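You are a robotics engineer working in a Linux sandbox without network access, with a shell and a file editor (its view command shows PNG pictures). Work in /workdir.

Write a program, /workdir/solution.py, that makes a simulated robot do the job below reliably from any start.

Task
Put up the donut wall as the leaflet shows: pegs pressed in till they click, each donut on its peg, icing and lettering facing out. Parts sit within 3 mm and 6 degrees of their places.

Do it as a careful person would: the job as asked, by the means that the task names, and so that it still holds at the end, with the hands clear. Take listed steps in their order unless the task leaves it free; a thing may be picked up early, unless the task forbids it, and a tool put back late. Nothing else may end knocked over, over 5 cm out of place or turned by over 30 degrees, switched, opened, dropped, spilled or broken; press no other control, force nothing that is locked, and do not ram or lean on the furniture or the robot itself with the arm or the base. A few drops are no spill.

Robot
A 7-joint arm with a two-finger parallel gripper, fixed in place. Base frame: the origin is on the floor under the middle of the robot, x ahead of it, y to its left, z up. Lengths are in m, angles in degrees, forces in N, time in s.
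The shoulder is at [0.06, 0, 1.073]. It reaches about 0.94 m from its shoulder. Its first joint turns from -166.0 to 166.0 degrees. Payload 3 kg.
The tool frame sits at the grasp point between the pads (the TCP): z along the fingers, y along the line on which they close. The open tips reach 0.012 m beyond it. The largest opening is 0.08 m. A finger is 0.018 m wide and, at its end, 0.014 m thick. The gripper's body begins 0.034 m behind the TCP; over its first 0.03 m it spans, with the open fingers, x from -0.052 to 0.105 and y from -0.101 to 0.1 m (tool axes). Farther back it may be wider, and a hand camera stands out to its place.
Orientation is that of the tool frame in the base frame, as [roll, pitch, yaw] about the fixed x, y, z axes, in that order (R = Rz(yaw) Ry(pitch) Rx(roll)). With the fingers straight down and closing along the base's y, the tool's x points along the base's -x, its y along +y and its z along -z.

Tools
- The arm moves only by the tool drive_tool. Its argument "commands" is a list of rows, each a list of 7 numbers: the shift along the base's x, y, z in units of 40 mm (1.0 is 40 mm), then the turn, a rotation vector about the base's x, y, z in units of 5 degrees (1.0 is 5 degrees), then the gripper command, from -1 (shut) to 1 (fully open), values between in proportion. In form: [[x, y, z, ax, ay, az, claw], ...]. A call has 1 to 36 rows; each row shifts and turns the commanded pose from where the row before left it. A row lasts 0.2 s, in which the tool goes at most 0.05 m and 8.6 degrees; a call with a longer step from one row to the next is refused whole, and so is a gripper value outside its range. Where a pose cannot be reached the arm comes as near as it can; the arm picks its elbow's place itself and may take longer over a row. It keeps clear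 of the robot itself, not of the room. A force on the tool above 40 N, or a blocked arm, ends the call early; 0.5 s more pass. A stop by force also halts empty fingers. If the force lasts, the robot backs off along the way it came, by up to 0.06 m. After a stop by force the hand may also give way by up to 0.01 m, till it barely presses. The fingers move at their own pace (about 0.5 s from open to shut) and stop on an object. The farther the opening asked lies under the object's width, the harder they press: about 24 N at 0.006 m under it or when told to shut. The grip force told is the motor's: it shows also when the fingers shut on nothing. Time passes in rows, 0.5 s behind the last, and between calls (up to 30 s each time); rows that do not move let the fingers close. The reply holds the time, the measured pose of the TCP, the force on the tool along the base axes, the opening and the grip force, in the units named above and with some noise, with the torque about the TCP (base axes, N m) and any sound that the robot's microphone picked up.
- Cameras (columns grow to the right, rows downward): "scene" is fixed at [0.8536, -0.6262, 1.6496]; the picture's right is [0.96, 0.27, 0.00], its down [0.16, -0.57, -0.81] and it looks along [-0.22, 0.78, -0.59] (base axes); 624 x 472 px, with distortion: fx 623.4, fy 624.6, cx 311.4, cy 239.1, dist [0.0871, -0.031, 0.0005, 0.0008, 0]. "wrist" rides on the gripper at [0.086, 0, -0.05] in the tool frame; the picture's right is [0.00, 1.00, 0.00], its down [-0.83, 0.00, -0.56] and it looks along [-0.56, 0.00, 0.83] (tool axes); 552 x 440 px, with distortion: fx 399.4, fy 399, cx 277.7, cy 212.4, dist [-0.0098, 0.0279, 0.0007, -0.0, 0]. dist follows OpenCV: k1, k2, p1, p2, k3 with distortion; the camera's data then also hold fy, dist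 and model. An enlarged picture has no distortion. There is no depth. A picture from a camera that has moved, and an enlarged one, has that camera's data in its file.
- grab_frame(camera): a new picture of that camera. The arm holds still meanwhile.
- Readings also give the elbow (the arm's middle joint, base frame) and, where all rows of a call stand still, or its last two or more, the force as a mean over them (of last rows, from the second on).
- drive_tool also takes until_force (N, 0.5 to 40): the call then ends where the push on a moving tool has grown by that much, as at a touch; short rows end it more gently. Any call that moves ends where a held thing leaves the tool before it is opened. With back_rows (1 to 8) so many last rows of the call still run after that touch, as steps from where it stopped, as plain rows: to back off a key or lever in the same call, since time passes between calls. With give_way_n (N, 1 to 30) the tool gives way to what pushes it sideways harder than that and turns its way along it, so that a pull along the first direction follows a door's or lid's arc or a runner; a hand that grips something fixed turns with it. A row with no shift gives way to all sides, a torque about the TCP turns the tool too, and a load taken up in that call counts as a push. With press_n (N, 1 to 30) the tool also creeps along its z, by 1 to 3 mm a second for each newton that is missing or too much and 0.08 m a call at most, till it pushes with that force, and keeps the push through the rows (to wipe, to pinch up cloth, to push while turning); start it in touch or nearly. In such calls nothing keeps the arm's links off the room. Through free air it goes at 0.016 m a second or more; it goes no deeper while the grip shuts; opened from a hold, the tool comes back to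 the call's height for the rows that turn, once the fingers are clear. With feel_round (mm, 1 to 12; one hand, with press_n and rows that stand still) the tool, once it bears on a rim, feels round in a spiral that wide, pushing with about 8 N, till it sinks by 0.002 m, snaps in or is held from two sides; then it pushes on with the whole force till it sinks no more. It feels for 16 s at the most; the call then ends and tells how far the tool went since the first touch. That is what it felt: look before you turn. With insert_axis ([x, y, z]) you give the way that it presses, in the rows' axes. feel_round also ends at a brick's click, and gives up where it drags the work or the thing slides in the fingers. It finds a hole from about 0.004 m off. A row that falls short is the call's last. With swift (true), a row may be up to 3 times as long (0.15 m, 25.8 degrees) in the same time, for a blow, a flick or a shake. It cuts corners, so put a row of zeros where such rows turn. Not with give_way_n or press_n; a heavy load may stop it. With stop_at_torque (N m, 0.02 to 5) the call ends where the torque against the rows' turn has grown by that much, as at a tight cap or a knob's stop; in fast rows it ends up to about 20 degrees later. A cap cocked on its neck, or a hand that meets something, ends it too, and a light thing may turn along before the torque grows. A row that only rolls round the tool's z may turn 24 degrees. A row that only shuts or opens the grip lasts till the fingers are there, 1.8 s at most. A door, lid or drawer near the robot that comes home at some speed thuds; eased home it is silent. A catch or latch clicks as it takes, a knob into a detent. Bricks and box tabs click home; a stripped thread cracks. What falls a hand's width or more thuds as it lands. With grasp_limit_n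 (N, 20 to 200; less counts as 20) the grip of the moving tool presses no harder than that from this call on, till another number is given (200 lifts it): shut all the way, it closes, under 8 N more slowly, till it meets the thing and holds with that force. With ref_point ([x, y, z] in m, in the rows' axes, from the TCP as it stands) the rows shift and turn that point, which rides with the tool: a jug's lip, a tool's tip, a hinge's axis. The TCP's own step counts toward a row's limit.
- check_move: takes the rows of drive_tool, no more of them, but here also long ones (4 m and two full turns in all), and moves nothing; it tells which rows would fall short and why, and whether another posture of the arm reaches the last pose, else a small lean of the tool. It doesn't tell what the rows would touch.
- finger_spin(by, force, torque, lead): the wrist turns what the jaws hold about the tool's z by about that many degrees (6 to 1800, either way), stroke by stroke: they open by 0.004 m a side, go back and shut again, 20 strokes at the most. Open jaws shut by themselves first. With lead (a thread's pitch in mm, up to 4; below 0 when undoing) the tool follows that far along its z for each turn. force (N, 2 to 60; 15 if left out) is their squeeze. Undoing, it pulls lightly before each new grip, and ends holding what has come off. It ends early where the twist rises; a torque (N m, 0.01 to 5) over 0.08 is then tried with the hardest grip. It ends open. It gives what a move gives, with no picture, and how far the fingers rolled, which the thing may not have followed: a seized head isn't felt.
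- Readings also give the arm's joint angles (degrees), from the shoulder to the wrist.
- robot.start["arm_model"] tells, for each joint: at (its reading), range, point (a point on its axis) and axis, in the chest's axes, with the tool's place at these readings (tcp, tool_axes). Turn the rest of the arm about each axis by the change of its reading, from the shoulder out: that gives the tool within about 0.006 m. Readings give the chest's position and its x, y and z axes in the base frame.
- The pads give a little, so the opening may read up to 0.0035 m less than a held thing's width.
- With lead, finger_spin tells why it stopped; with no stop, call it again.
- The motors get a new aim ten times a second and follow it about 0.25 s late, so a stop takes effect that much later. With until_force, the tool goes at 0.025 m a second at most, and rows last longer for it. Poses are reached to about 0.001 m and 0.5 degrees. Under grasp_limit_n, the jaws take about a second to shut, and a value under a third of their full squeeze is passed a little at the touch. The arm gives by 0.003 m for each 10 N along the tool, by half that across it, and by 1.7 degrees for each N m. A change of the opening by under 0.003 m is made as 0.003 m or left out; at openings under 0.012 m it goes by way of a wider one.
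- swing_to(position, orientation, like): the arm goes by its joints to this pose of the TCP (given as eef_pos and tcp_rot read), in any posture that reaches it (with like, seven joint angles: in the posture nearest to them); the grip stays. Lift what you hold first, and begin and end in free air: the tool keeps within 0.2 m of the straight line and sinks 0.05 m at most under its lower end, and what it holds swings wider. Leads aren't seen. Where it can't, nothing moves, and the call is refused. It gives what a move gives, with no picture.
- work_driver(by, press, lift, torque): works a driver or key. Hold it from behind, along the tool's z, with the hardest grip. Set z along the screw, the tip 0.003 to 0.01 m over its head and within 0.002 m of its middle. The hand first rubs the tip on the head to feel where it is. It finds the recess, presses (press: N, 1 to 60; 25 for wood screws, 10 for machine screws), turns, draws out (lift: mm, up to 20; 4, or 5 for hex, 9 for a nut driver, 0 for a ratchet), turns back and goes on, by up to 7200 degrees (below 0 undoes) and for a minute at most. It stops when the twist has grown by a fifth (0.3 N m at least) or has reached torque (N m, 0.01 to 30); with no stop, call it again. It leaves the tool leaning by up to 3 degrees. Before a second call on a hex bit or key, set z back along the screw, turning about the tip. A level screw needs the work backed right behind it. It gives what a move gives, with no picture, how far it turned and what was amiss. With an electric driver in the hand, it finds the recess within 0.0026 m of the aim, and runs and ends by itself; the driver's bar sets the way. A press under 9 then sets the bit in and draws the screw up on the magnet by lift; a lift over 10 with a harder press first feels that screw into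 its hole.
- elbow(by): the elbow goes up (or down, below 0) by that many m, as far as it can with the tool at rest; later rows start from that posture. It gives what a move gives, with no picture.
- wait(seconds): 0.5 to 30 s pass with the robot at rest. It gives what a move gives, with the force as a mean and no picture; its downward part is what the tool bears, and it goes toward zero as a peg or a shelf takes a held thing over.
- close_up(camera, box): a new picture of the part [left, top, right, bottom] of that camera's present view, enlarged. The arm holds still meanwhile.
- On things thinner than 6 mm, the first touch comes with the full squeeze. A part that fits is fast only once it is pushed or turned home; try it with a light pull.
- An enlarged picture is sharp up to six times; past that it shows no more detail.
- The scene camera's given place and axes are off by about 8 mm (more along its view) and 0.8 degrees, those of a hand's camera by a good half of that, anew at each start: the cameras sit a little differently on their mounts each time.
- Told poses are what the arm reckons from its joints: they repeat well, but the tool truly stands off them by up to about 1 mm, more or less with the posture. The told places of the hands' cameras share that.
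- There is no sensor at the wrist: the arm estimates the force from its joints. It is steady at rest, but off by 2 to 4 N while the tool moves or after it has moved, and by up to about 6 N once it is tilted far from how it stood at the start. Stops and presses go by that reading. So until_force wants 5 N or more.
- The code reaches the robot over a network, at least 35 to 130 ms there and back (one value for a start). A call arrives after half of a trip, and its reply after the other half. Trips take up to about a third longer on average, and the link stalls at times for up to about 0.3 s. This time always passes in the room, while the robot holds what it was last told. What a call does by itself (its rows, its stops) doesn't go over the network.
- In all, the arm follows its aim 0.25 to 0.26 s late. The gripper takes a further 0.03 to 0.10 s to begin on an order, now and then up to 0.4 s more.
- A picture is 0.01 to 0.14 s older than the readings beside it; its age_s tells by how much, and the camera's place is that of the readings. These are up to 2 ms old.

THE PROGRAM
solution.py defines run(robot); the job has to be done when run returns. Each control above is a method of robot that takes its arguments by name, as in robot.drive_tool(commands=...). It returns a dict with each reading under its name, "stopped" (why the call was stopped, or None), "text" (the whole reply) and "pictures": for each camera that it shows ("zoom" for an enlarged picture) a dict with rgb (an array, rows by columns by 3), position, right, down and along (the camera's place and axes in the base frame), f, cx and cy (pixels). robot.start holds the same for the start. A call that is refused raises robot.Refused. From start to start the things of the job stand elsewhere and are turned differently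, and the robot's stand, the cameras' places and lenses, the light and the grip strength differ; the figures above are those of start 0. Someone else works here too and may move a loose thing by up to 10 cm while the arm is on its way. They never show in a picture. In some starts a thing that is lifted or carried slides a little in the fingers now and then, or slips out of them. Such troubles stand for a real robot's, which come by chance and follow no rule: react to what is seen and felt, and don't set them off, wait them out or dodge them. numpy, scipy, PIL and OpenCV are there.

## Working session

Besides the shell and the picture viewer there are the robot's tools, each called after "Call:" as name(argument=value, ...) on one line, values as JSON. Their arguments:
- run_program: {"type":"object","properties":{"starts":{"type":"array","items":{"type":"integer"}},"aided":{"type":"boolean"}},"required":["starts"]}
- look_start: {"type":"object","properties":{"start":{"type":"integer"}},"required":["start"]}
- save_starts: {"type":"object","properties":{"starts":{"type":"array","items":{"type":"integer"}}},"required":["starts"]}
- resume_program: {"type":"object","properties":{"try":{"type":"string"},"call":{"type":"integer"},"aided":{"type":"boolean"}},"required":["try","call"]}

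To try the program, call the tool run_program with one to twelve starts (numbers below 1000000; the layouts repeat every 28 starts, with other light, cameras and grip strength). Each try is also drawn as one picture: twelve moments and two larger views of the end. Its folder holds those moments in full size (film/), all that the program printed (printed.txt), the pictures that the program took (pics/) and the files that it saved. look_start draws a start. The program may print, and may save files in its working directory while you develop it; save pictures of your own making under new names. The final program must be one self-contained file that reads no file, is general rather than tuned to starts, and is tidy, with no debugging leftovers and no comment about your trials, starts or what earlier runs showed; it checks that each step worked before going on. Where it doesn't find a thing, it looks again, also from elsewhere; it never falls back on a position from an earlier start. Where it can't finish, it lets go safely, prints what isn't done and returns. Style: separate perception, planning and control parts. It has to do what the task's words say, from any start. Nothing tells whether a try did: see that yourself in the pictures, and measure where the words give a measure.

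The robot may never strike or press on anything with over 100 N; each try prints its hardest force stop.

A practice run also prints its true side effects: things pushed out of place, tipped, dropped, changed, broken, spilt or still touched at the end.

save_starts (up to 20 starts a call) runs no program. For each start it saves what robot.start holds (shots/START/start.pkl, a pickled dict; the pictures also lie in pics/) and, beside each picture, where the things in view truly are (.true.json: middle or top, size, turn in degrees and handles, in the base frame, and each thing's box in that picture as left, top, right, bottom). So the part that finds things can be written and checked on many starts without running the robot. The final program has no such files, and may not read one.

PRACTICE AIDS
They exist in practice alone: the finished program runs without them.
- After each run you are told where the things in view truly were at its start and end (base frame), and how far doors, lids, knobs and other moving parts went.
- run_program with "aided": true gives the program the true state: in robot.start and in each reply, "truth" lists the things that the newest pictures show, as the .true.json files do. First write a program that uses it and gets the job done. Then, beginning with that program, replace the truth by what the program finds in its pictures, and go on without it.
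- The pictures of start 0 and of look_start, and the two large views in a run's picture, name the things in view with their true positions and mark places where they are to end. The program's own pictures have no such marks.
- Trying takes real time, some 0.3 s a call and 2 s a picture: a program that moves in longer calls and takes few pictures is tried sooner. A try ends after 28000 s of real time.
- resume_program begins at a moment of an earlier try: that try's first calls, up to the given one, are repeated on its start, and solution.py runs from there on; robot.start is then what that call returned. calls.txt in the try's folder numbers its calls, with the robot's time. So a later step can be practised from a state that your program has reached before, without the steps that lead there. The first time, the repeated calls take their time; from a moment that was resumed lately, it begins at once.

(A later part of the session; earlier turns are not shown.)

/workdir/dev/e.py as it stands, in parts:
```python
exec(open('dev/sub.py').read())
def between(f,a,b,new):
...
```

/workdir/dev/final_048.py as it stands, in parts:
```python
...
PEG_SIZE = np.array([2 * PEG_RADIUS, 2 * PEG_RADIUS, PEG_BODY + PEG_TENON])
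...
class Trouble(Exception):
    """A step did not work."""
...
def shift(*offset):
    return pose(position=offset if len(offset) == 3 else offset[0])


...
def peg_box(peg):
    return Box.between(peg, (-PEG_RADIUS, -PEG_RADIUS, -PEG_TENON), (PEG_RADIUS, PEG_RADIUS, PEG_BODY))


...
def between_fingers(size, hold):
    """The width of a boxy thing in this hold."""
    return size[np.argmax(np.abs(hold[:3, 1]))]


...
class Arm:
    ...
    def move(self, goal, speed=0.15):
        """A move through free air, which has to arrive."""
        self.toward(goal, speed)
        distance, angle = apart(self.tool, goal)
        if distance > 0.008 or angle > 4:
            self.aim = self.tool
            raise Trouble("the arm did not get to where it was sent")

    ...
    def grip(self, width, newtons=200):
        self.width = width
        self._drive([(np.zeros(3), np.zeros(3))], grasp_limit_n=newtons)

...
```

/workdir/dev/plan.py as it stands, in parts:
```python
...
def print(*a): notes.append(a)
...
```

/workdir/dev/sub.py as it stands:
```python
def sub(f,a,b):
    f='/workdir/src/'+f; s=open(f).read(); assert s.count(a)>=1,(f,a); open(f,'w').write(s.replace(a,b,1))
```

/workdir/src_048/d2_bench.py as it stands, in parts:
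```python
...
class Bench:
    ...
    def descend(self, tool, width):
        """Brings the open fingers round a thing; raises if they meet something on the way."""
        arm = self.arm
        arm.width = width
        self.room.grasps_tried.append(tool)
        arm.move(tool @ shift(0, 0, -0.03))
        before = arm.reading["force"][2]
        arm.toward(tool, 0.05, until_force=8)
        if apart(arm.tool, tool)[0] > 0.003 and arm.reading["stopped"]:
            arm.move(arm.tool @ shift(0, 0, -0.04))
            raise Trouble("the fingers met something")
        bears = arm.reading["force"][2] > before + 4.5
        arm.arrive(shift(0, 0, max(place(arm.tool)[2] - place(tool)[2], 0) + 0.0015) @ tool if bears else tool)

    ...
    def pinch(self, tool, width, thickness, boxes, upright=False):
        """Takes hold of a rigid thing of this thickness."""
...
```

Call:
resume_program(try="048_start227", call=167)

```text
start 227: the program ran to its end; ended at 268 s after 12 calls; force stops 1, the hardest at 40 N; side effects: none; picture: runs/065_start227/film.png
truly, at the start (base frame, m): peg board middle [0.328, 0.576, 0.856], turned 25.0 degrees; donut sign middle [0.435, 0.193, 0.761], turned -48.0 degrees; pink ring donut middle [0.615, 0.026, 0.75], turned 102.0 degrees; brown ring donut middle [0.819, 0.127, 0.755], turned 104.0 degrees; white ring donut middle [0.905, -0.076, 0.75], turned 44.0 degrees; white ring donut middle [0.843, -0.025, 0.757], turned -132.0 degrees; pink ring donut middle [0.781, -0.177, 0.754], turned -65.0 degrees; brown ring donut middle [0.515, 0.104, 0.75], turned 172.0 degrees; donut peg middle [0.276, 0.347, 0.773], turned -48.0 degrees; donut peg middle [0.311, 0.379, 0.773], turned -48.0 degrees;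 donut peg middle [0.347, 0.412, 0.773], turned -48.0 degrees; donut peg middle [0.308, 0.311, 0.773], turned -48.0 degrees; donut peg middle [0.344, 0.344, 0.773], turned -48.0 degrees; donut peg middle [0.379, 0.376, 0.773], turned -48.0 degrees; slate platter middle [0.771, -0.028, 0.743], turned -45.0 degrees; marble foot middle [0.629, 0.255, 0.756], turned -45.0 degrees
truly, at the end (base frame, m): peg board middle [0.627, 0.251, 0.856], turned -45.0 degrees; donut sign middle [0.627, 0.251, 0.969], turned -45.0 degrees; pink ring donut middle [0.615, 0.026, 0.75], turned 102.0 degrees; white ring donut middle [0.905, -0.076, 0.75], turned 44.0 degrees; white ring donut middle [0.843, -0.025, 0.757], turned -132.0 degrees; pink ring donut middle [0.781, -0.177, 0.754], turned -65.0 degrees; brown ring donut middle [0.515, 0.104, 0.75], turned 172.0 degrees; donut peg middle [0.277, 0.345, 0.773], turned -47.0 degrees; donut peg middle [0.611, 0.235, 0.906], turned -157.0 degrees; donut peg middle [0.611, 0.235, 0.831], turned -112.0 degrees; donut peg middle [0.381, 0.376, 0.773], turned -82.0 degrees; peg holder middle [0.329, 0.361, 0.748], turned -47.0 degrees; board holder middle [0.328, 0.576, 0.757], turned -64.0 degrees; barrel plug middle [0.092, 0.645, 0.746], turned -45.0 degrees; marble foot middle [0.629, 0.255, 0.756], turned -45.0 degrees; link lead middle [0.016, 0.604, 0.743]
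0 257.2 0.012 26.1 [-1.1, -1.0, 0.3] stopped in row 1: the force on the tool passed its limit at 40 N (the 
0.03 258.2 0.03 0.1 [-1.0, -0.9, 0.3] 
0 259.2 0.012 26.3 [-1.1, -1.0, 0.3] 
0.03 260.2 0.03 0.1 [-1.2, 0.3, 0.0] 
0 261.1 0.0114 25.3 [-0.7, 0.7, 0.2] 
0.03 262.1 0.0304 0.1 [-0.8, 0.6, -0.4] 
0 263.1 0.0112 26.5 [-0.8, 0.6, -0.1] 
0.03 264.1 0.0302 0.1 [-0.8, 0.4, -0.4] 
0 265.1 0.0112 26.1 [-0.9, 0.4, -0.3] 
0.03 266.1 0.0302 0.0 [-0.8, 0.5, -0.4] 
0 267.1 0.0112 26.3 [-0.4, -0.2, -0.5] 
0.03 268.1 0.0302 0.1 [-0.4, -0.4, -0.8]
```

```bash
cd /workdir && cat > solution.py <<'EOF'
import numpy as np
def run(robot):
    def go(w,**o):
        r=robot.drive_tool(commands=[[0,0,0,0,0,0,w/0.04-1]],**o)
        print(w,r["time"],r["opening"],r["grip_force"],r["force"],(r["stopped"] or "")[:70])
    go(0.013,grasp_limit_n=200); go(0); go(0.03)
    for w in (0.016,0.014,0.0125,0.012,0.0115,0.011,0.010):
        go(w); go(0); go(0.03)
EOF
```

```text
(no output)
```

Call:
resume_program(try="048_start227", call=167)

```text
start 227: the program ran to its end; ended at 285 s after 24 calls; force stops 0; side effects: none; picture: runs/066_start227/film.png
truly, at the start (base frame, m): peg board middle [0.328, 0.576, 0.856], turned 25.0 degrees; donut sign middle [0.435, 0.193, 0.761], turned -48.0 degrees; pink ring donut middle [0.615, 0.026, 0.75], turned 102.0 degrees; brown ring donut middle [0.819, 0.127, 0.755], turned 104.0 degrees; white ring donut middle [0.905, -0.076, 0.75], turned 44.0 degrees; white ring donut middle [0.843, -0.025, 0.757], turned -132.0 degrees; pink ring donut middle [0.781, -0.177, 0.754], turned -65.0 degrees; brown ring donut middle [0.515, 0.104, 0.75], turned 172.0 degrees; donut peg middle [0.276, 0.347, 0.773], turned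 -48.0 degrees; donut peg middle [0.311, 0.379, 0.773], turned -48.0 degrees; donut peg middle [0.347, 0.412, 0.773], turned -48.0 degrees; donut peg middle [0.308, 0.311, 0.773], turned -48.0 degrees; donut peg middle [0.344, 0.344, 0.773], turned -48.0 degrees; donut peg middle [0.379, 0.376, 0.773], turned -48.0 degrees; slate platter middle [0.771, -0.028, 0.743], turned -45.0 degrees; marble foot middle [0.629, 0.255, 0.756], turned -45.0 degrees
truly, at the end (base frame, m): peg board middle [0.627, 0.251, 0.856], turned -45.0 degrees; donut sign middle [0.627, 0.251, 0.969], turned -45.0 degrees; pink ring donut middle [0.615, 0.026, 0.75], turned 102.0 degrees; white ring donut middle [0.905, -0.076, 0.75], turned 44.0 degrees; white ring donut middle [0.843, -0.025, 0.757], turned -132.0 degrees; pink ring donut middle [0.781, -0.177, 0.754], turned -65.0 degrees; brown ring donut middle [0.515, 0.104, 0.75], turned 172.0 degrees; donut peg middle [0.278, 0.345, 0.773], turned -47.0 degrees; donut peg middle [0.611, 0.235, 0.906], turned -157.0 degrees; donut peg middle [0.611, 0.235, 0.831], turned -112.0 degrees; donut peg middle [0.381, 0.376, 0.773], turned -82.0 degrees; peg holder middle [0.329, 0.361, 0.748], turned -47.0 degrees; board holder middle [0.328, 0.576, 0.757], turned -64.0 degrees; barrel plug middle [0.092, 0.645, 0.746], turned -45.0 degrees; marble foot middle [0.629, 0.255, 0.756], turned -45.0 degrees; link lead middle [0.016, 0.604, 0.743]
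0.013 257.3 0.0135 0.0 [-0.8, -1.1, 1.4] 
0 258.3 0.012 25.6 [-0.7, -1.2, 1.3] 
0.03 259.2 0.03 0.1 [-0.7, -1.1, 1.2] 
0.016 260.2 0.016 0.0 [-0.9, -1.2, 1.3] 
0 261.2 0.012 26.0 [-0.8, -1.1, 1.3] 
0.03 262.2 0.03 0.1 [-0.8, -1.1, 1.2] 
0.014 263.2 0.0141 0.1 [-0.9, -1.1, 1.2] 
0 264.2 0.012 25.9 [-0.8, -1.2, 1.3] 
0.03 265.2 0.03 0.1 [-0.8, -1.1, 1.3] 
0.0125 266.2 0.012 0.4 [-0.9, -1.2, 1.2] 
0 267.0 0.012 25.5 [-0.8, -1.2, 1.3] 
0.03 268.0 0.03 0.0 [-0.8, -1.1, 1.1] 
0.012 269.0 0.012 0.1 [-0.8, -1.1, 1.3] 
0 270.0 0.012 25.8 [-0.8, -1.1, 1.3] 
0.03 271.0 0.03 0.0 [-0.9, -1.2, 1.1] 
0.0115 276.6 0.012 0.2 [-0.7, -1.1, 1.2] 
0 278.1 0.012 26.1 [-0.7, -1.1, 1.2] 
0.03 279.1 0.03 0.1 [-0.7, -1.2, 1.1] 
0.011 280.3 0.012 20.7 [-0.8, -1.1, 1.2] 
0 281.1 0.012 21.5 [-0.7, -1.2, 1.1] 
0.03 282.3 0.03 0.0 [-0.7, -1.1, 1.1] 
0.01 283.4 0.012 20.8 [-0.6, -1.2, 1.2] 
0 284.2 0.012 20.4 [-0.7, -1.2, 1.2] 
0.03 285.2 0.03 0.1 [-0.7, -1.2, 1.1]
```

```bash
cd /workdir && python dev/notes.py ': |FAIL|END' runs/049_* | cut -c1-220 | head -60; sed -n 1,139p src/a_head.py | grep -n -E "^(BOARD|SIGN|PEG|DONUT|TABLE)" ; grep -n "pinch(" src/*.py
```

```text
== runs/049_start223
  399 hang donut: the donut had to be laid out first
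  605 END:  []
== runs/049_start227
  304 swing_to  t 459 p [0.6827, 0.0182, 0.9048] F [1.6, -2.4, 3.8] op 0.0503 g 0.0 the held thing left the tool; the commanded pose is now the measured o ['heard: thud']
  308 hang donut: it slipped out of the fingers
  356 hang donut: the donut did not stay on its peg
  539 drive_tool {'grasp_limit_n': 20} t 784 p [0.8186, 0.1247, 0.7621] F [0.6, -2.4, 0.7] op 0.0503 g 0.1 stopped in row 1: the held thing left the tool; the commanded pos
  555 hang donut: the donut had to be laid out first
  664 END:  []
== runs/049_start228
  396 hang donut: the donut had to be laid out first
  409 drive_tool {'grasp_limit_n': 20} t 625 p [0.4327, 0.4268, 0.7546] F [-0.6, 0.8, 0.9] op 0.0504 g 0.0 stopped in row 1: the held thing left the tool; the commanded pos
  496 END:  []
23:TABLE_Z = 0.74
27:BOARD = np.array([0.012, 0.260, 0.200])
29:BOARD_HOLDER = np.array([0.080, 0.120, 0.035])
30:SIGN = np.array([0.020, 0.130, 0.042])
31:PEG_RADIUS, PEG_BODY, PEG_TENON = 0.006, 0.042, 0.009
32:PEG_SIZE = np.array([2 * PEG_RADIUS, 2 * PEG_RADIUS, PEG_BODY + PEG_TENON])
33:PEG_HOLDER = np.array([0.084, 0.136, 0.016])
34:PEG_PITCH = 0.048
35:DONUT_RADIUS, DONUT_HOLE, DONUT_HEIGHT = 0.027, 0.0087, 0.020
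36:DONUT_STANDOFF, DONUT_SAG = 0.0165, 0.0027
39:PEG_ORDER = [5, 4, 3, 1, 2, 0]
src/d2_bench.py:124:    def pinch(self, tool, width, thickness, boxes, upright=False):
src/d3_job.py:109:        self.pinch(option.tools[1], 0.05, BOARD[0], board_boxes(self.board), upright=True)
src/d3_job.py:262:        self.pinch(tool, width, between_fingers(SIGN, option.hold), [Box.on(sign, SIGN)], upright=sign[2, 2] > 0.9)
src/d3_job.py:363:        self.pinch(peg @ hold, width, between_fingers(PEG_SIZE, hold), [peg_box(peg)])
```

```bash
cd /workdir && sed -n 2461,2530p dev/final_048.py; sed -n 1465,1497p dev/final_048.py
```

```text
            options.append(option._replace(cost=option.cost + 12 * low * slate_share(picture, tips)))
        return options

    def clasp(self, donut, tool, width):
        """Takes gentle hold of a donut. Returns a function that tells the hold from a picture, or None if it cannot."""
        arm = self.arm
        self.descend(tool, width)
        for opening, enough in ((0.0503, 0.8), (0.049, 0.4)):
            arm.grip(0.058, 20)
            arm.grip(opening, 20)
            squeezes = []
            for _ in range(4):
                arm.rest(0.5)
                squeezes.append(arm.squeeze)
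            if np.mean(squeezes[1:]) > enough:
                break
        else:
            self.let_go(width, 0.06)
            raise Trouble("the fingers missed the donut")
        hold, first = upright_hold(inverse(donut) @ arm.tool), arm.look()

        def hold_in(picture):
            motion = slid(first, picture, hold)
            return None if motion is None else inverse(motion) @ hold

        self.hold(donut_boxes(donut), lambda: arm.feels_something() or hold_in(arm.look()) is not None)
        return hold_in

    def take_donut(self, colour, donut, option):
        arm = self.arm
        arm.travel(option.joints)
        self.mishaps.append(donut)
        picture = self.look()
        if not lies_there(picture, donut_shape(colour), donut):
            self.see_donuts(picture)
            raise Trouble("the donut is not where it was")
        hold_in = self.clasp(donut, option.tools[1], 0.07)
        self.note_donuts(self.other_donuts(donut))
        self.lift(0.06)
        return hold_in

    def lay_out_donut(self, colour, donut, picture):
        """Takes a donut that cannot be hung as it lies, and lays it on a free spot with the icing up."""
        table = self.see_table()
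        options = [option._replace(cost=option.cost + laying(upright_hold(option.hold))[0])
                   for option in self.donut_grasps(donut, picture, TURNING_HOLDS + DONUT_HOLDS + LEDGE_HOLDS)]
        option, spot = self.plan_move(table, options, lambda hold: (laying(upright_hold(hold))[1], upright_hold(hold)),
                                      lambda rest: donut_boxes(shift(place(rest))))
        if not option:
            self.mishaps.append(donut)
            raise Trouble("found no way to lay the donut out")
        self.take_donut(colour, donut, option)
        self.put_down(spot)
        self.see_donuts(next(self.close_views(place(spot.hold), 0.3), None) or self.look())

    def donut_way(self, room, index, hold):
        tools = [on_wall(self.board, index, out) @ upright_hold(hold) for out in (0.085, DONUT_STANDOFF)]
        return [Option(0, tools)] if room.hand_gap(tools, 0.064, but=["hung donuts"]).min() > 0.002 else []

    def allowing_for(self, peg, hold, slid_hold):
        """The hold to go by once the donut has slid: its shift, and as much of its turn as the hand has room for."""
        twist = difference(inverse(hold), inverse(slid_hold))[1]
        holds = [inverse(nudge([*place(inverse(slid_hold)), *share * twist]) @ pose(hold[:3, :3].T))
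                 for share in (1, 0.7, 0.4, 0)]
        gaps = self.room.hand_gap([peg @ shift(0, 0, DONUT_STANDOFF) @ other for other in holds], 0.055,
                                  but=["hung donuts"])
        return holds[np.argmax(np.minimum(gaps, 0.002))]

    def checked(self, hold):
        """The hold that a picture has shown; raises if it has shown none."""
BOARD_HOLDS = [(cost + 100 * abs(hold[1, 3]), hold)
               for cost, hold in edge_holds((0.190, 0.194, 0.198), either_way(0.02), either_way(8, 16, 24, 32, 40))]
SIGN_HOLDS = edge_holds((0.033, 0.037), either_way(0.02), either_way(10, 20, 30))
SIGN_FETCHES = edge_holds((0.030, 0.037), either_way(0.017, 0.034, 0.048), (-20, 0, 20, 28, 35, 42), either_way(20, 32),
                          either_way(12, 21, 28))
PEG_HOLDS_BY_TILT = [[(0.15 * tilt, downward((0, 0, PEG_BODY - 0.008), azimuth) @ turn(Y, -tilt))
                      for azimuth in range(0, 360, 15)] for tilt in (0, 10, 20)]
DONUT_HOLDS = round_holds(0.004, (*either_way(12, 24, 36), 48))

# Holds for things that have fallen: near the sign's ends, across a peg, and all round a donut.
SIGN_END_HOLDS = [(2 + 200 * (height - 0.007) + 0.02 * abs(tilt - 45) + 0.08 * abs(skew),
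                   shift(SIGN[2] / 2 * Z) @ turn(Y, roll) @ downward((0, 0.05 * end, height), 90 * side + skew)
                   @ turn(Y, -end * side * tilt))
                  for roll, end, side, height, tilt, skew in itertools.product(
                      (0, 90, 180, 270), (1, -1), (1, -1), (0.007, 0.009), (-15, 0, 15, 30, 45, 60), either_way(20))]
FALLEN_PEG_HOLDS = sum(PEG_HOLDS_BY_TILT, lying_holds(0.035, (0,), (0,), (0, -12, -20, -27)))
PEG_FETCHES = (lying_holds(PEG_SIZE[2] / 2 - PEG_TENON, (0, 180), either_way(15, 30), either_way(14, 27))
               + lying_holds(PEG_SIZE[2] / 2 - PEG_TENON, (90, -90), either_way(5, 12), (*either_way(14, 27), 42, 58),
                             either_way(0.008))
               + [(2, turn(X, 180) @ downward((0, 0, -0.006), azimuth) @ turn(Y, 44)) for azimuth in range(0, 360, 20)])
TURNING_HOLDS = [(200 * back, downward((0, 0, 0), azimuth) @ turn(Y, tilt) @ shift(0, 0, -back))
                 for azimuth in range(0, 360, 15) for tilt in range(-180, 180, 12) for back in (0.002, 0.005, 0.008)]
# Nearly level holds, for a donut that lies on the foot under the pegs, either way up.
LEDGE_HOLDS = [(3 + 200 * back + 100 * height,
                turn(X, flip) @ downward((0, 0, height), azimuth) @ turn(Y, tilt) @ shift(0, 0, -back))
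               for flip, azimuth, tilt, height, back
               in itertools.product((0, 180), range(0, 360, 10), (70, 75, 80), (0.0045, 0.006), (0.002, 0.005))]


def upright_hold(hold):
    """The same hold on a round thing, with the thing's frame turned so that the camera is toward its x."""
    return turn(Z, -90 - heading(hold[:, 1])) @ hold
```

```bash
cd /workdir && awk '$1>195{printf "%s:%s:%s ", $1,$2,substr($4,1,2)} $1>195&&NR%14==0{print ""}' runs/048_start223/calls.txt; echo; ls runs/048_start223/pics | grep png | tr '\n' ' '; cat dev/pp.py
```

```text
196:311.1:dr 
197:312.6:sw 198:314.7:sw 199:316.6:sw 200:316.7:gr 201:318.6:dr 202:320.4:dr 203:324.5:dr 204:325.3:dr 205:326.2:dr 206:327.2:dr 207:329.0:sw 208:331.3:sw 209:333.6:sw 210:333.6:gr 
211:336.4:sw 212:336.4:gr 213:339.2:sw 214:339.3:gr 215:344.0:sw 216:346.2:sw 217:346.3:gr 218:347.8:sw 219:350.0:sw 220:350.0:gr 221:351.2:sw 222:352.6:sw 223:352.7:gr 224:356.0:sw 
225:356.1:gr 226:357.1:dr 227:359.1:dr 228:359.9:dr 229:360.8:dr 230:362.0:dr 231:363.1:wa 232:364.1:wa 233:365.2:wa 234:366.3:wa 235:366.4:gr 236:368.1:dr 237:369.1:dr 238:377.0:sw 
239:378.7:sw 240:381.4:sw 241:381.5:gr 242:382.8:dr 243:382.9:gr 244:385.5:dr 245:386.2:dr 246:386.3:gr 247:387.5:dr 248:389.3:dr 249:389.3:gr 250:392.6:sw 251:395.3:sw 252:395.3:gr 
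253:399.7:sw 254:399.8:gr 255:403.6:sw 256:403.7:gr 257:404.7:dr 258:406.8:dr 259:407.6:dr 260:408.5:dr 261:409.7:dr 262:410.8:wa 263:411.8:wa 264:412.9:wa 265:413.9:wa 266:414.0:gr 
267:415.8:dr 268:416.7:dr 269:417.9:sw 270:419.7:sw 271:420.8:wa 272:423.4:sw 273:424.9:sw 274:426.4:sw 275:426.5:gr 276:427.8:dr 277:427.9:gr 278:430.4:dr 279:431.2:dr 280:431.3:gr 
281:432.4:dr 282:434.2:dr 283:434.3:gr 284:437.0:sw 285:439.1:sw 286:441.2:sw 287:443.3:sw 288:444.3:sw 289:444.4:gr 290:446.1:sw 291:447.4:sw 292:449.4:sw 293:449.4:gr 294:452.3:sw 
295:453.6:sw 296:453.7:gr 297:455.0:dr 298:457.1:dr 299:457.9:dr 300:458.8:dr 301:459.8:dr 302:460.8:wa 303:461.9:wa 304:463.0:wa 305:464.0:wa 306:464.1:gr 307:465.9:dr 308:466.9:dr 
309:468.9:sw 310:470.7:sw 311:472.5:sw 312:474.6:sw 313:476.0:sw 314:476.0:gr 315:477.3:dr 316:477.4:gr 317:478.4:dr 318:478.4:gr 319:481.0:dr 320:481.1:gr 321:482.1:dr 322:482.1:gr 
323:483.3:dr 324:485.0:dr 325:485.1:gr 326:487.3:sw 327:490.2:sw 328:490.3:gr 329:493.2:sw 330:493.2:gr 331:495.1:sw 332:495.1:gr 333:498.6:sw 334:501.0:sw 335:502.8:sw 336:502.8:gr 
337:503.9:dr 338:506.0:dr 339:506.8:dr 340:507.8:dr 341:508.6:dr 342:509.6:wa 343:510.7:wa 344:511.8:wa 345:512.8:wa 346:512.9:gr 347:513.7:dr 348:514.4:dr 349:514.5:gr 350:515.6:dr 
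351:517.4:dr 352:519.0:sw 353:519.0:gr 354:522.1:sw 355:522.2:gr 356:524.0:sw 357:524.0:gr 358:526.6:sw 359:529.0:sw 360:529.0:gr 361:532.8:sw 362:535.7:sw 363:538.7:sw 364:538.7:gr 
365:542.3:sw 366:543.9:sw 367:543.9:gr 368:552.6:sw 369:554.8:sw 370:554.9:gr 371:555.8:dr 372:558.3:dr 373:559.3:dr 374:561.3:sw 375:564.4:sw 376:564.4:gr 377:567.1:sw 378:567.2:gr 
379:570.6:sw 380:572.1:sw 381:572.2:gr 382:580.7:sw 383:583.0:sw 384:583.0:gr 385:584.1:dr 386:586.5:dr 387:587.4:dr 388:589.2:sw 389:591.9:sw 390:591.9:gr 391:594.9:sw 392:594.9:gr 
393:599.0:sw 394:599.1:gr 395:606.9:sw 396:609.1:sw 397:609.2:gr 398:610.2:dr 399:612.4:dr 400:613.6:dr 401:615.3:sw 402:618.0:sw 403:618.1:gr 404:621.7:sw 405:621.7:gr 406:625.1:sw 
407:625.1:gr 408:633.4:sw 409:636.3:sw 410:636.4:gr 411:637.5:dr 412:639.7:dr 413:640.8:dr 414:641.8:sw 415:644.7:sw 416:647.5:sw 417:647.5:gr 418:650.4:sw 419:650.5:gr 420:654.1:sw 
421:654.2:gr 422:662.5:sw 423:665.6:sw 424:665.6:gr 425:666.6:dr 426:669.0:dr 427:670.0:dr 428:672.3:sw 429:675.8:sw 430:675.8:gr 431:678.9:sw 432:678.9:gr 433:682.4:sw 434:682.5:gr 
435:692.1:sw 436:693.9:sw 437:694.0:gr 438:695.5:dr 439:697.7:dr 440:698.4:dr 441:699.2:dr 442:700.1:dr 443:701.1:dr 444:702.3:wa 445:703.3:wa 446:704.4:wa 447:705.5:wa 448:706.4:dr 
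449:707.9:dr 450:709.0:wa 451:710.0:wa 452:711.1:wa 453:712.1:wa 454:712.2:gr 455:714.0:dr 456:715.1:dr 457:720.8:sw 458:722.4:sw 459:723.6:sw 460:725.0:sw 461:726.5:sw 462:727.5:dr 
463:729.4:dr 464:730.4:dr 465:732.3:dr 466:735.1:sw 467:735.2:gr 468:738.5:sw 469:738.5:gr 470:743.0:sw 471:743.1:gr 472:746.9:sw 473:746.9:gr 474:747.9:dr 475:750.0:dr 476:750.8:dr 
477:751.6:dr 478:752.5:dr 479:753.7:dr 480:754.8:wa 481:755.8:wa 482:756.9:wa 483:757.9:wa 484:758.0:gr 485:759.8:dr 486:760.7:dr 487:764.8:sw 488:766.4:sw 489:768.0:sw 490:769.4:sw 
491:770.8:sw 492:770.9:gr 493:772.1:dr 494:772.2:gr 495:774.7:dr 496:774.8:gr 497:776.0:dr 498:777.8:dr 499:777.8:gr 500:779.7:sw 501:782.6:sw 502:785.4:sw 503:785.5:gr 504:789.4:sw 
505:789.5:gr 506:793.2:sw 507:793.3:gr 508:794.3:dr 509:796.4:dr 510:797.2:dr 511:798.1:dr 512:799.3:dr 513:800.4:wa 514:801.4:wa 515:802.5:wa 516:803.5:wa 517:803.6:gr 518:805.4:dr 
519:806.5:dr 520:810.0:sw 521:811.5:sw 522:813.7:sw 523:815.8:sw 524:817.1:sw 525:817.2:gr 526:818.5:dr 527:818.5:gr 528:821.1:dr 529:821.2:gr 530:822.4:dr 531:824.2:dr 532:824.3:gr 
533:827.1:sw 534:829.6:sw 535:832.0:sw 536:832.0:gr 537:836.6:sw 538:836.7:gr 539:841.2:sw 540:841.3:gr 541:842.6:dr 542:844.7:dr 543:845.4:dr 544:846.4:dr 545:847.4:dr 546:848.4:wa 
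547:849.5:wa 548:850.5:wa 549:851.6:wa 550:851.7:gr 551:853.5:dr 552:854.4:dr 553:857.1:sw 554:858.9:sw 555:860.8:sw 556:862.0:sw 557:863.4:sw 558:863.4:gr 559:864.7:dr 560:864.8:gr 
561:867.3:dr 562:868.1:dr 563:868.9:dr 564:868.9:gr 565:870.1:dr 566:871.9:dr 567:872.0:gr 568:873.5:sw 569:876.3:sw 570:879.0:sw 571:879.1:gr 572:882.0:sw 573:882.1:gr 574:883.9:sw 
575:884.0:gr 576:888.0:sw 577:890.6:sw 578:891.7:sw 579:891.8:gr 580:892.8:dr 581:894.9:dr 582:895.6:dr 583:896.4:dr 584:897.1:dr 585:897.9:dr 586:898.7:dr 587:899.7:wa 588:900.8:wa 
589:901.9:wa 590:902.9:wa 591:903.0:gr 592:903.5:dr 593:904.3:dr 594:905.1:dr 595:905.8:dr 596:906.6:dr 597:906.6:gr 598:907.9:dr 599:909.6:dr 600:911.2:sw 601:913.9:sw 602:916.7:sw 
603:916.7:gr 604:919.7:sw 605:919.8:gr 606:921.5:sw 607:921.6:gr 608:925.5:sw 609:928.0:sw 610:929.1:dr 611:930.9:dr 612:933.9:dr 613:936.4:dr 614:938.8:dr 615:939.8:dr 616:942.8:sw 
617:945.5:sw 618:945.6:gr 619:948.5:sw 620:948.6:gr 621:950.3:sw 622:950.4:gr 
000_scene.png 000_wrist.png 003_wrist.png 006_wrist.png 008_wrist.png 010_wrist.png 013_wrist.png 016_wrist.png 020_wrist.png 023_wrist.png 025_wrist.png 028_wrist.png 042_wrist.png 058_wrist.png 061_wrist.png 063_wrist.png 081_wrist.png 083_wrist.png 087_wrist.png 091_wrist.png 105_wrist.png 118_wrist.png 133_wrist.png 146_wrist.png 158_wrist.png 170_wrist.png 184_wrist.png 198_wrist.png 212_wrist.png 224_wrist.png 235_wrist.png 246_wrist.png 248_wrist.png 250_wrist.png 253_wrist.png 257_wrist.png 260_wrist.png 262_wrist.png 272_wrist.png 279_wrist.png 281_wrist.png 284_wrist.png 288_wrist.png 291_wrist.png 293_wrist.png 295_wrist.png 306_wrist.png 315_wrist.png 317_wrist.png 320_wrist.png 324_wrist.png 330_wrist.png 334_wrist.png 337_wrist.png 348_wrist.png 356_wrist.png 358_wrist.png 360_wrist.png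 362_wrist.png 365_wrist.png 368_wrist.png 371_wrist.png 373_wrist.png 375_wrist.png 379_wrist.png 390_wrist.png 393_wrist.png 397_wrist.png 399_wrist.png 401_wrist.png 404_wrist.png 409_wrist.png 412_wrist.png 415_wrist.png 422_wrist.png 424_wrist.png 427_wrist.png 430_wrist.png 436_wrist.png 439_wrist.png 441_wrist.png 444_wrist.png 450_wrist.png 452_wrist.png 454_wrist.png 458_wrist.png 465_wrist.png 467_wrist.png 469_wrist.png 472_wrist.png 479_wrist.png 481_wrist.png 483_wrist.png 486_wrist.png 504_wrist.png 517_wrist.png 519_wrist.png 522_wrist.png 524_wrist.png 535_wrist.png 543_wrist.png 545_wrist.png 547_wrist.png 550_wrist.png 555_wrist.png 557_wrist.png 559_wrist.png 569_wrist.png 577_wrist.png 579_wrist.png 581_wrist.png 585_wrist.png 589_wrist.png 591_wrist.png 593_wrist.png 603_wrist.png 611_wrist.png 613_wrist.png 618_wrist.png 621_wrist.png 625_wrist.png 627_wrist.png 629_wrist.png 633_wrist.png 645_wrist.png 651_wrist.png 658_wrist.png 660_wrist.png 662_wrist.png 673_wrist.png 675_wrist.png 677_wrist.png """python dev/pp.py run ncols scale n1 n2 ... | a-b : pictures by file number"""
import sys,glob,os,cv2,numpy as np
run,nc,k=sys.argv[1],int(sys.argv[2]),float(sys.argv[3])
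fs={int(os.path.basename(f).split('_')[0]):f for f in glob.glob('runs/%s/pics/*_wrist.png'%run)}
ns=[]
for a in sys.argv[4:]:
    lo,hi=(a.split('-')*2)[:2]; ns+=[n for n in sorted(fs) if int(lo)<=n<=int(hi)]
ims=[]
for n in ns:
    im=cv2.resize(cv2.imread(fs[n]),None,fx=k,fy=k,interpolation=cv2.INTER_AREA if k<1 else cv2.INTER_CUBIC); cv2.putText(im,str(n),(3,15),0,0.55,(0,255,255),2); ims.append(im)
while len(ims)%nc: ims.append(ims[0]*0)
cv2.imwrite('dev/g.png',np.vstack([np.hstack(ims[i:i+nc]) for i in range(0,len(ims),nc)])); print(ns)
```

```bash
cd /workdir && python dev/pp.py 048_start223 4 0.6 401 404 409 412 415 427 430 441 444 454 458 469 472 483 486 504
```

```text
[401, 404, 409, 412, 415, 427, 430, 441, 444, 454, 458, 469, 472, 483, 486, 504]
```

View /workdir/dev/g.png

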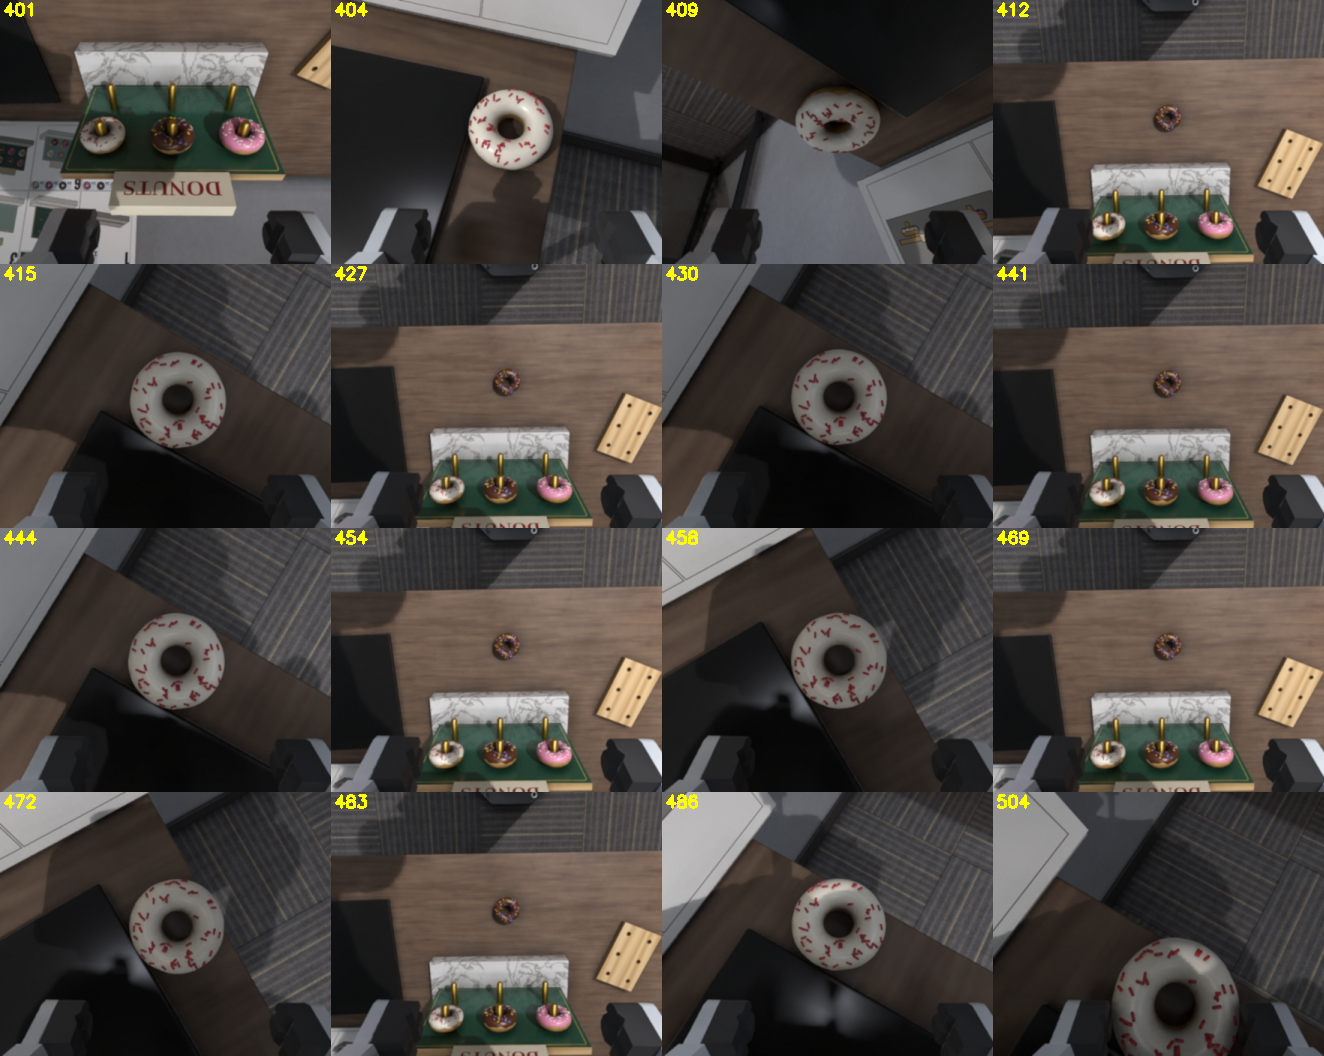

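```bash
cd /workdir && cat > solution.py <<'EOF'
import numpy as np
from scipy.spatial.transform import Rotation
def run(robot):
    def show(r): print("|".join(l for l in r["text"].splitlines() if not l.startswith(("chest","joints allow","elbow","torque"))))
    show(robot.start)
    z=Rotation.from_euler("xyz",robot.start["tcp_rot"],degrees=True).as_matrix()[:,2]
    for i in range(5):
        r=robot.drive_tool(commands=[[*map(float,z*0.003/0.04),0,0,0,0.75]]*2+[[0,0,0,0,0,0,0.75]]*3)
        print(r["eef_pos"],r["force"],r["mean force"],r["joint angles"],r["stopped"])
EOF
grep -n "def grasps" -A28 dev/final_048.py; grep -n "def slate_share" -A12 dev/final_048.py; grep -n "def attempt\|def keep_trying\|Trouble as" -B8 -A16 dev/final_048.py | sed -n 1,90p
```

```text
1410:def grasps(room, thing, holds, opening, back, lift):
1411-    """The ways to take a thing: from `back` behind the hold, then up by `lift`.
1412-
1413-    `holds` are pairs of a cost and the tool's pose in the thing's frame. Tight and repeated ones cost more.
1414-    """
1415-    tools = np.array([thing @ hold for _, hold in holds])
1416-    holds, tools = list(itertools.compress(holds, within_reach(tools))), tools[within_reach(tools)]
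1417-    if not holds:
1418-        return []
1419-    paths = [tools @ shift(0, 0, -back * share) for share in (1, 0.5, 0.2, 0)]
1420-    gaps = np.min([room.hand_gap(path, opening, but=("unseen", "table")) for path in paths], 0)
1421-    above = box_gaps(tools, HAND_BOXES + finger_boxes(opening), room.things["table"])
1422-    repeats = sum(((np.linalg.norm(tools[:, :3, 3] - place(tried), axis=1) < 0.015)
1423-                   & (np.abs(tools[:, :3, 1] @ tried[:3, 1]) > 0.95)
1424-                   & (tools[:, :3, 2] @ tried[:3, 2] > 0.9) for tried in room.grasps_tried), np.zeros(len(tools)))
1425-    return [Option(cost + 60 * max(0.012 - gap, 0) + 1.5 * repeat, [start, tool, shift(0, 0, lift) @ tool], hold)
1426-            for (cost, hold), start, tool, gap, height, repeat in zip(holds, paths[0], tools, gaps, above, repeats)
1427-            if gap > 0.002 and height > 0.0005]
1428-
1429-
1430-def edge_holds(heights, offsets, tilts, skews=(0,), rolls=(0,)):
1431-    """Holds from above on a thing that is thin along its x: off its middle, tilted in its plane, askew to it."""
1432-    return [(12 * abs(offset) + 0.03 * abs(tilt) + 0.02 * abs(skew) + 0.04 * abs(roll) + 60 * (height - heights[0]),
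1433-             downward((0, offset, height), side + skew) @ turn(Y, tilt) @ turn(X, roll))
1434-            for height, offset, side, tilt, skew, roll
1435-            in itertools.product(heights, offsets, (90, -90), tilts, skews, rolls)]
1436-
1437-
1438-def pinched(hold):
817:def slate_share(picture, points):
818-    """The share of these points under which the picture shows the slate."""
819-    _, warm, _ = picture.tones_at(points * (1, 1, 0) + (TABLE_Z + 0.007) * Z)
820-    return np.sum(warm < 8) / max(len(warm), 1)
821-
822-
823-# ------------------------------------------------------------------------------------------------
824-# Perception: the wall as it goes up
825-# ------------------------------------------------------------------------------------------------
826-def wall_outline(eye, empty_holes, bare_pegs):
827-    """The edges of the board in its slot, of its empty holes, and of its pegs near their shoulders."""
828-    x, y = -BOARD[0] / 2, BOARD[1] / 2
829-    parts = [board_outline(eye),
2630-            if abs(way[2]) > allowed or abs(twist[0]) > 3.5:
2631-                astray[index] = donut
2632-            if abs(way[2]) > 0.003 or abs(twist[0]) > 6:
2633-                self.flaws.append(f"donut {index + 1} is off its place")
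2634-        self.note_wall(self.board)
2635-        return astray
2636-
2637-    # The whole -----------------------------------------------------------------------------------
2638:    def attempt(self, step, *arguments, tries=6):
2639-        """Tries a step till it works. Returns whether it did."""
2640-        while tries > 0:
2641-            try:
2642-                step(*arguments)
2643-                return True
2644-            except (Trouble, ArithmeticError, LookupError, ValueError, cv2.error) as trouble:
2645-                print(f"{step.__name__.replace('_', ' ')}: {trouble}")
2646-                tries -= 3 if isinstance(trouble, Missing) else 1
2647-                if isinstance(trouble, Dropped):
2648-                    self.arm.rest(2)
2649-            if self.arm.load.boxes:
2650-                with contextlib.suppress(Trouble):
2651-                    self.put_back()
2652-        return False
2653-
2654-    def hang_donuts(self, count):
```

Call:
resume_program(try="048_start223", call=371)

```text
start 223: the program ran to its end; ended at 564 s after 5 calls; force stops 0; side effects: dw plate is still touched; picture: runs/067_start223/film.png
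truly, at the start (base frame, m): peg board middle [0.287, 0.83, 0.856], turned 37.0 degrees; donut sign middle [0.376, 0.465, 0.761], turned 68.0 degrees; pink ring donut middle [0.636, 0.092, 0.75], turned 141.0 degrees; brown ring donut middle [0.551, 0.267, 0.75], turned 51.0 degrees; white ring donut middle [0.8, 0.355, 0.757], turned 60.0 degrees; white ring donut middle [0.904, 0.219, 0.75], turned 56.0 degrees; pink ring donut middle [0.756, 0.067, 0.754], turned -47.0 degrees; brown ring donut middle [0.457, 0.39, 0.75], turned 176.0 degrees; donut peg middle [0.297, 0.654, 0.773], turned -67.0 degrees; donut peg middle [0.342, 0.673, 0.773], turned -67.0 degrees; donut peg middle [0.386, 0.692, 0.773], turned -67.0 degrees; donut peg middle [0.316, 0.61, 0.773], turned -67.0 degrees; donut peg middle [0.36, 0.629, 0.773], turned -67.0 degrees; donut peg middle [0.405, 0.648, 0.773], turned -67.0 degrees
truly, at the end (base frame, m): peg board middle [0.59, 0.499, 0.856], turned -45.0 degrees; donut sign middle [0.59, 0.498, 0.969], turned -45.0 degrees; pink ring donut middle [0.513, 0.543, 0.903], turned -46.0 degrees; brown ring donut middle [0.574, 0.482, 0.903], turned 134.0 degrees; white ring donut middle [0.633, 0.422, 0.903], turned -37.0 degrees; white ring donut middle [0.906, 0.218, 0.75], turned 56.0 degrees; pink ring donut middle [0.76, 0.064, 0.75], turned -50.0 degrees; brown ring donut middle [0.457, 0.39, 0.75], turned 176.0 degrees; donut peg middle [0.514, 0.543, 0.905], turned -132.0 degrees; donut peg middle [0.634, 0.423, 0.905], turned -45.0 degrees; donut peg middle [0.574, 0.483, 0.906], turned 135.0 degrees; donut peg middle [0.574, 0.483, 0.831], turned 135.0 degrees; donut peg middle [0.634, 0.423, 0.831], turned 135.0 degrees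; slate platter middle [0.757, 0.231, 0.743], turned -43.0 degrees; donut wall leaflet middle [0.927, 0.449, 0.873], turned -45.0 degrees; marble foot middle [0.594, 0.502, 0.756], turned -45.0 degrees
time: 555.8|eef_pos: [0.8836, 0.2246, 0.781]|tcp_rot: [-179.8, -35.9, -15.1]|force: [-0.5, 0.3, -1.5]|opening: 0.0701|grip_force: 0.0|joint angles: [24.6, 72.6, -14.7, 57.1, -19.4, 23.1, -125.1]
[0.8876, 0.2233, 0.7765] [-0.2, 2.1, -0.7] [-0.05, 1.99, -0.7] [24.0, 74.3, -14.3, 54.5, -19.2, 23.8, -125.6] None
[0.8902, 0.2225, 0.7718] [-0.4, 0.4, -2.5] [-0.29, 0.43, -2.52] [23.5, 75.9, -14.0, 52.1, -19.0, 24.5, -126.0] None
[0.8937, 0.222, 0.7668] [1.5, 0.4, -2.3] [1.32, 0.37, -2.23] [22.9, 77.9, -13.7, 48.8, -18.7, 25.6, -126.6] None
[0.8975, 0.221, 0.7623] [-0.7, 2.1, -1.5] [-0.58, 2.07, -1.34] [22.2, 80.3, -13.3, 45.0, -18.3, 26.9, -127.3] None
[0.9011, 0.2221, 0.7615] [-4.4, 1.2, 6.2] [-4.27, 1.21, 6.36] [21.4, 82.3, -12.6, 41.5, -17.8, 27.8, -128.3] None
```

```bash
cd /workdir && python - <<'EOF'
exec(open('dev/sub.py').read())
sub('d2_bench.py','''            arm.move(arm.tool @ shift(0, 0, -0.04))
            raise Trouble("the fingers met something")''','''            self.room.grasps_tried += [tool] * 2  # it would meet the same thing again, so it counts threefold
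            arm.move(arm.tool @ shift(0, 0, -0.04))
            raise Trouble("the fingers met something")''')
sub('d2_bench.py','''    def pinch(self, tool, width, thickness, boxes, upright=False):
        """Takes hold of a rigid thing of this thickness."""
        arm = self.arm
        self.descend(tool, width)
        arm.grip(0)''','''    def pinch(self, tool, width, thickness, boxes, upright=False, softly=False):
        """Takes hold of a rigid thing of this thickness; if softly, the fingers halt just short of it first."""
        arm = self.arm
        self.descend(tool, width)
        if softly:
            arm.grip(thickness + 0.0015)
        arm.grip(0)''')
sub('d3_job.py','between_fingers(PEG_SIZE, hold), [peg_box(peg)])','between_fingers(PEG_SIZE, hold), [peg_box(peg)], softly=True)')
EOF
grep -n "def between_fingers" -B8 -A6 src/*.py; sh mkfinal.sh; diff solution.py dev/final_048.py
```

```text
src/c2_grasps.py-63-
src/c2_grasps.py-64-
src/c2_grasps.py-65-def pinched(hold):
src/c2_grasps.py-66-    """The hold on a light, boxy thing once the shutting fingers have turned it square to them."""
src/c2_grasps.py-67-    axis = np.cross(hold[:3, 1], max([X, Y, Z, -X, -Y, -Z], key=lambda normal: normal @ hold[:3, 1]))
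src/c2_grasps.py-68-    return pose(turn(unit(axis), np.degrees(np.arcsin(np.linalg.norm(axis))))[:3, :3] @ hold[:3, :3], place(hold))
src/c2_grasps.py-69-
src/c2_grasps.py-70-
src/c2_grasps.py:71:def between_fingers(size, hold):
src/c2_grasps.py-72-    """The width of a boxy thing in this hold."""
src/c2_grasps.py-73-    return size[np.argmax(np.abs(hold[:3, 1]))]
src/c2_grasps.py-74-
src/c2_grasps.py-75-
src/c2_grasps.py-76-def round_holds(height, tilts=(0,)):
src/c2_grasps.py-77-    """Holds from above on a round thing, from every side; tilted ones are shallower."""
unused numpy 16
2709 lines; longest 120
1841d1840
<             self.room.grasps_tried += [tool] * 2  # it would meet the same thing again, so it counts threefold
1853,1854c1852,1853
<     def pinch(self, tool, width, thickness, boxes, upright=False, softly=False):
<         """Takes hold of a rigid thing of this thickness; if softly, the fingers halt just short of it first."""
---
>     def pinch(self, tool, width, thickness, boxes, upright=False):
>         """Takes hold of a rigid thing of this thickness."""
1857,1858d1855
<         if softly:
<             arm.grip(thickness + 0.0015)
2284c2281
<         self.pinch(peg @ hold, width, between_fingers(PEG_SIZE, hold), [peg_box(peg)], softly=True)
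---
>         self.pinch(peg @ hold, width, between_fingers(PEG_SIZE, hold), [peg_box(peg)])
```

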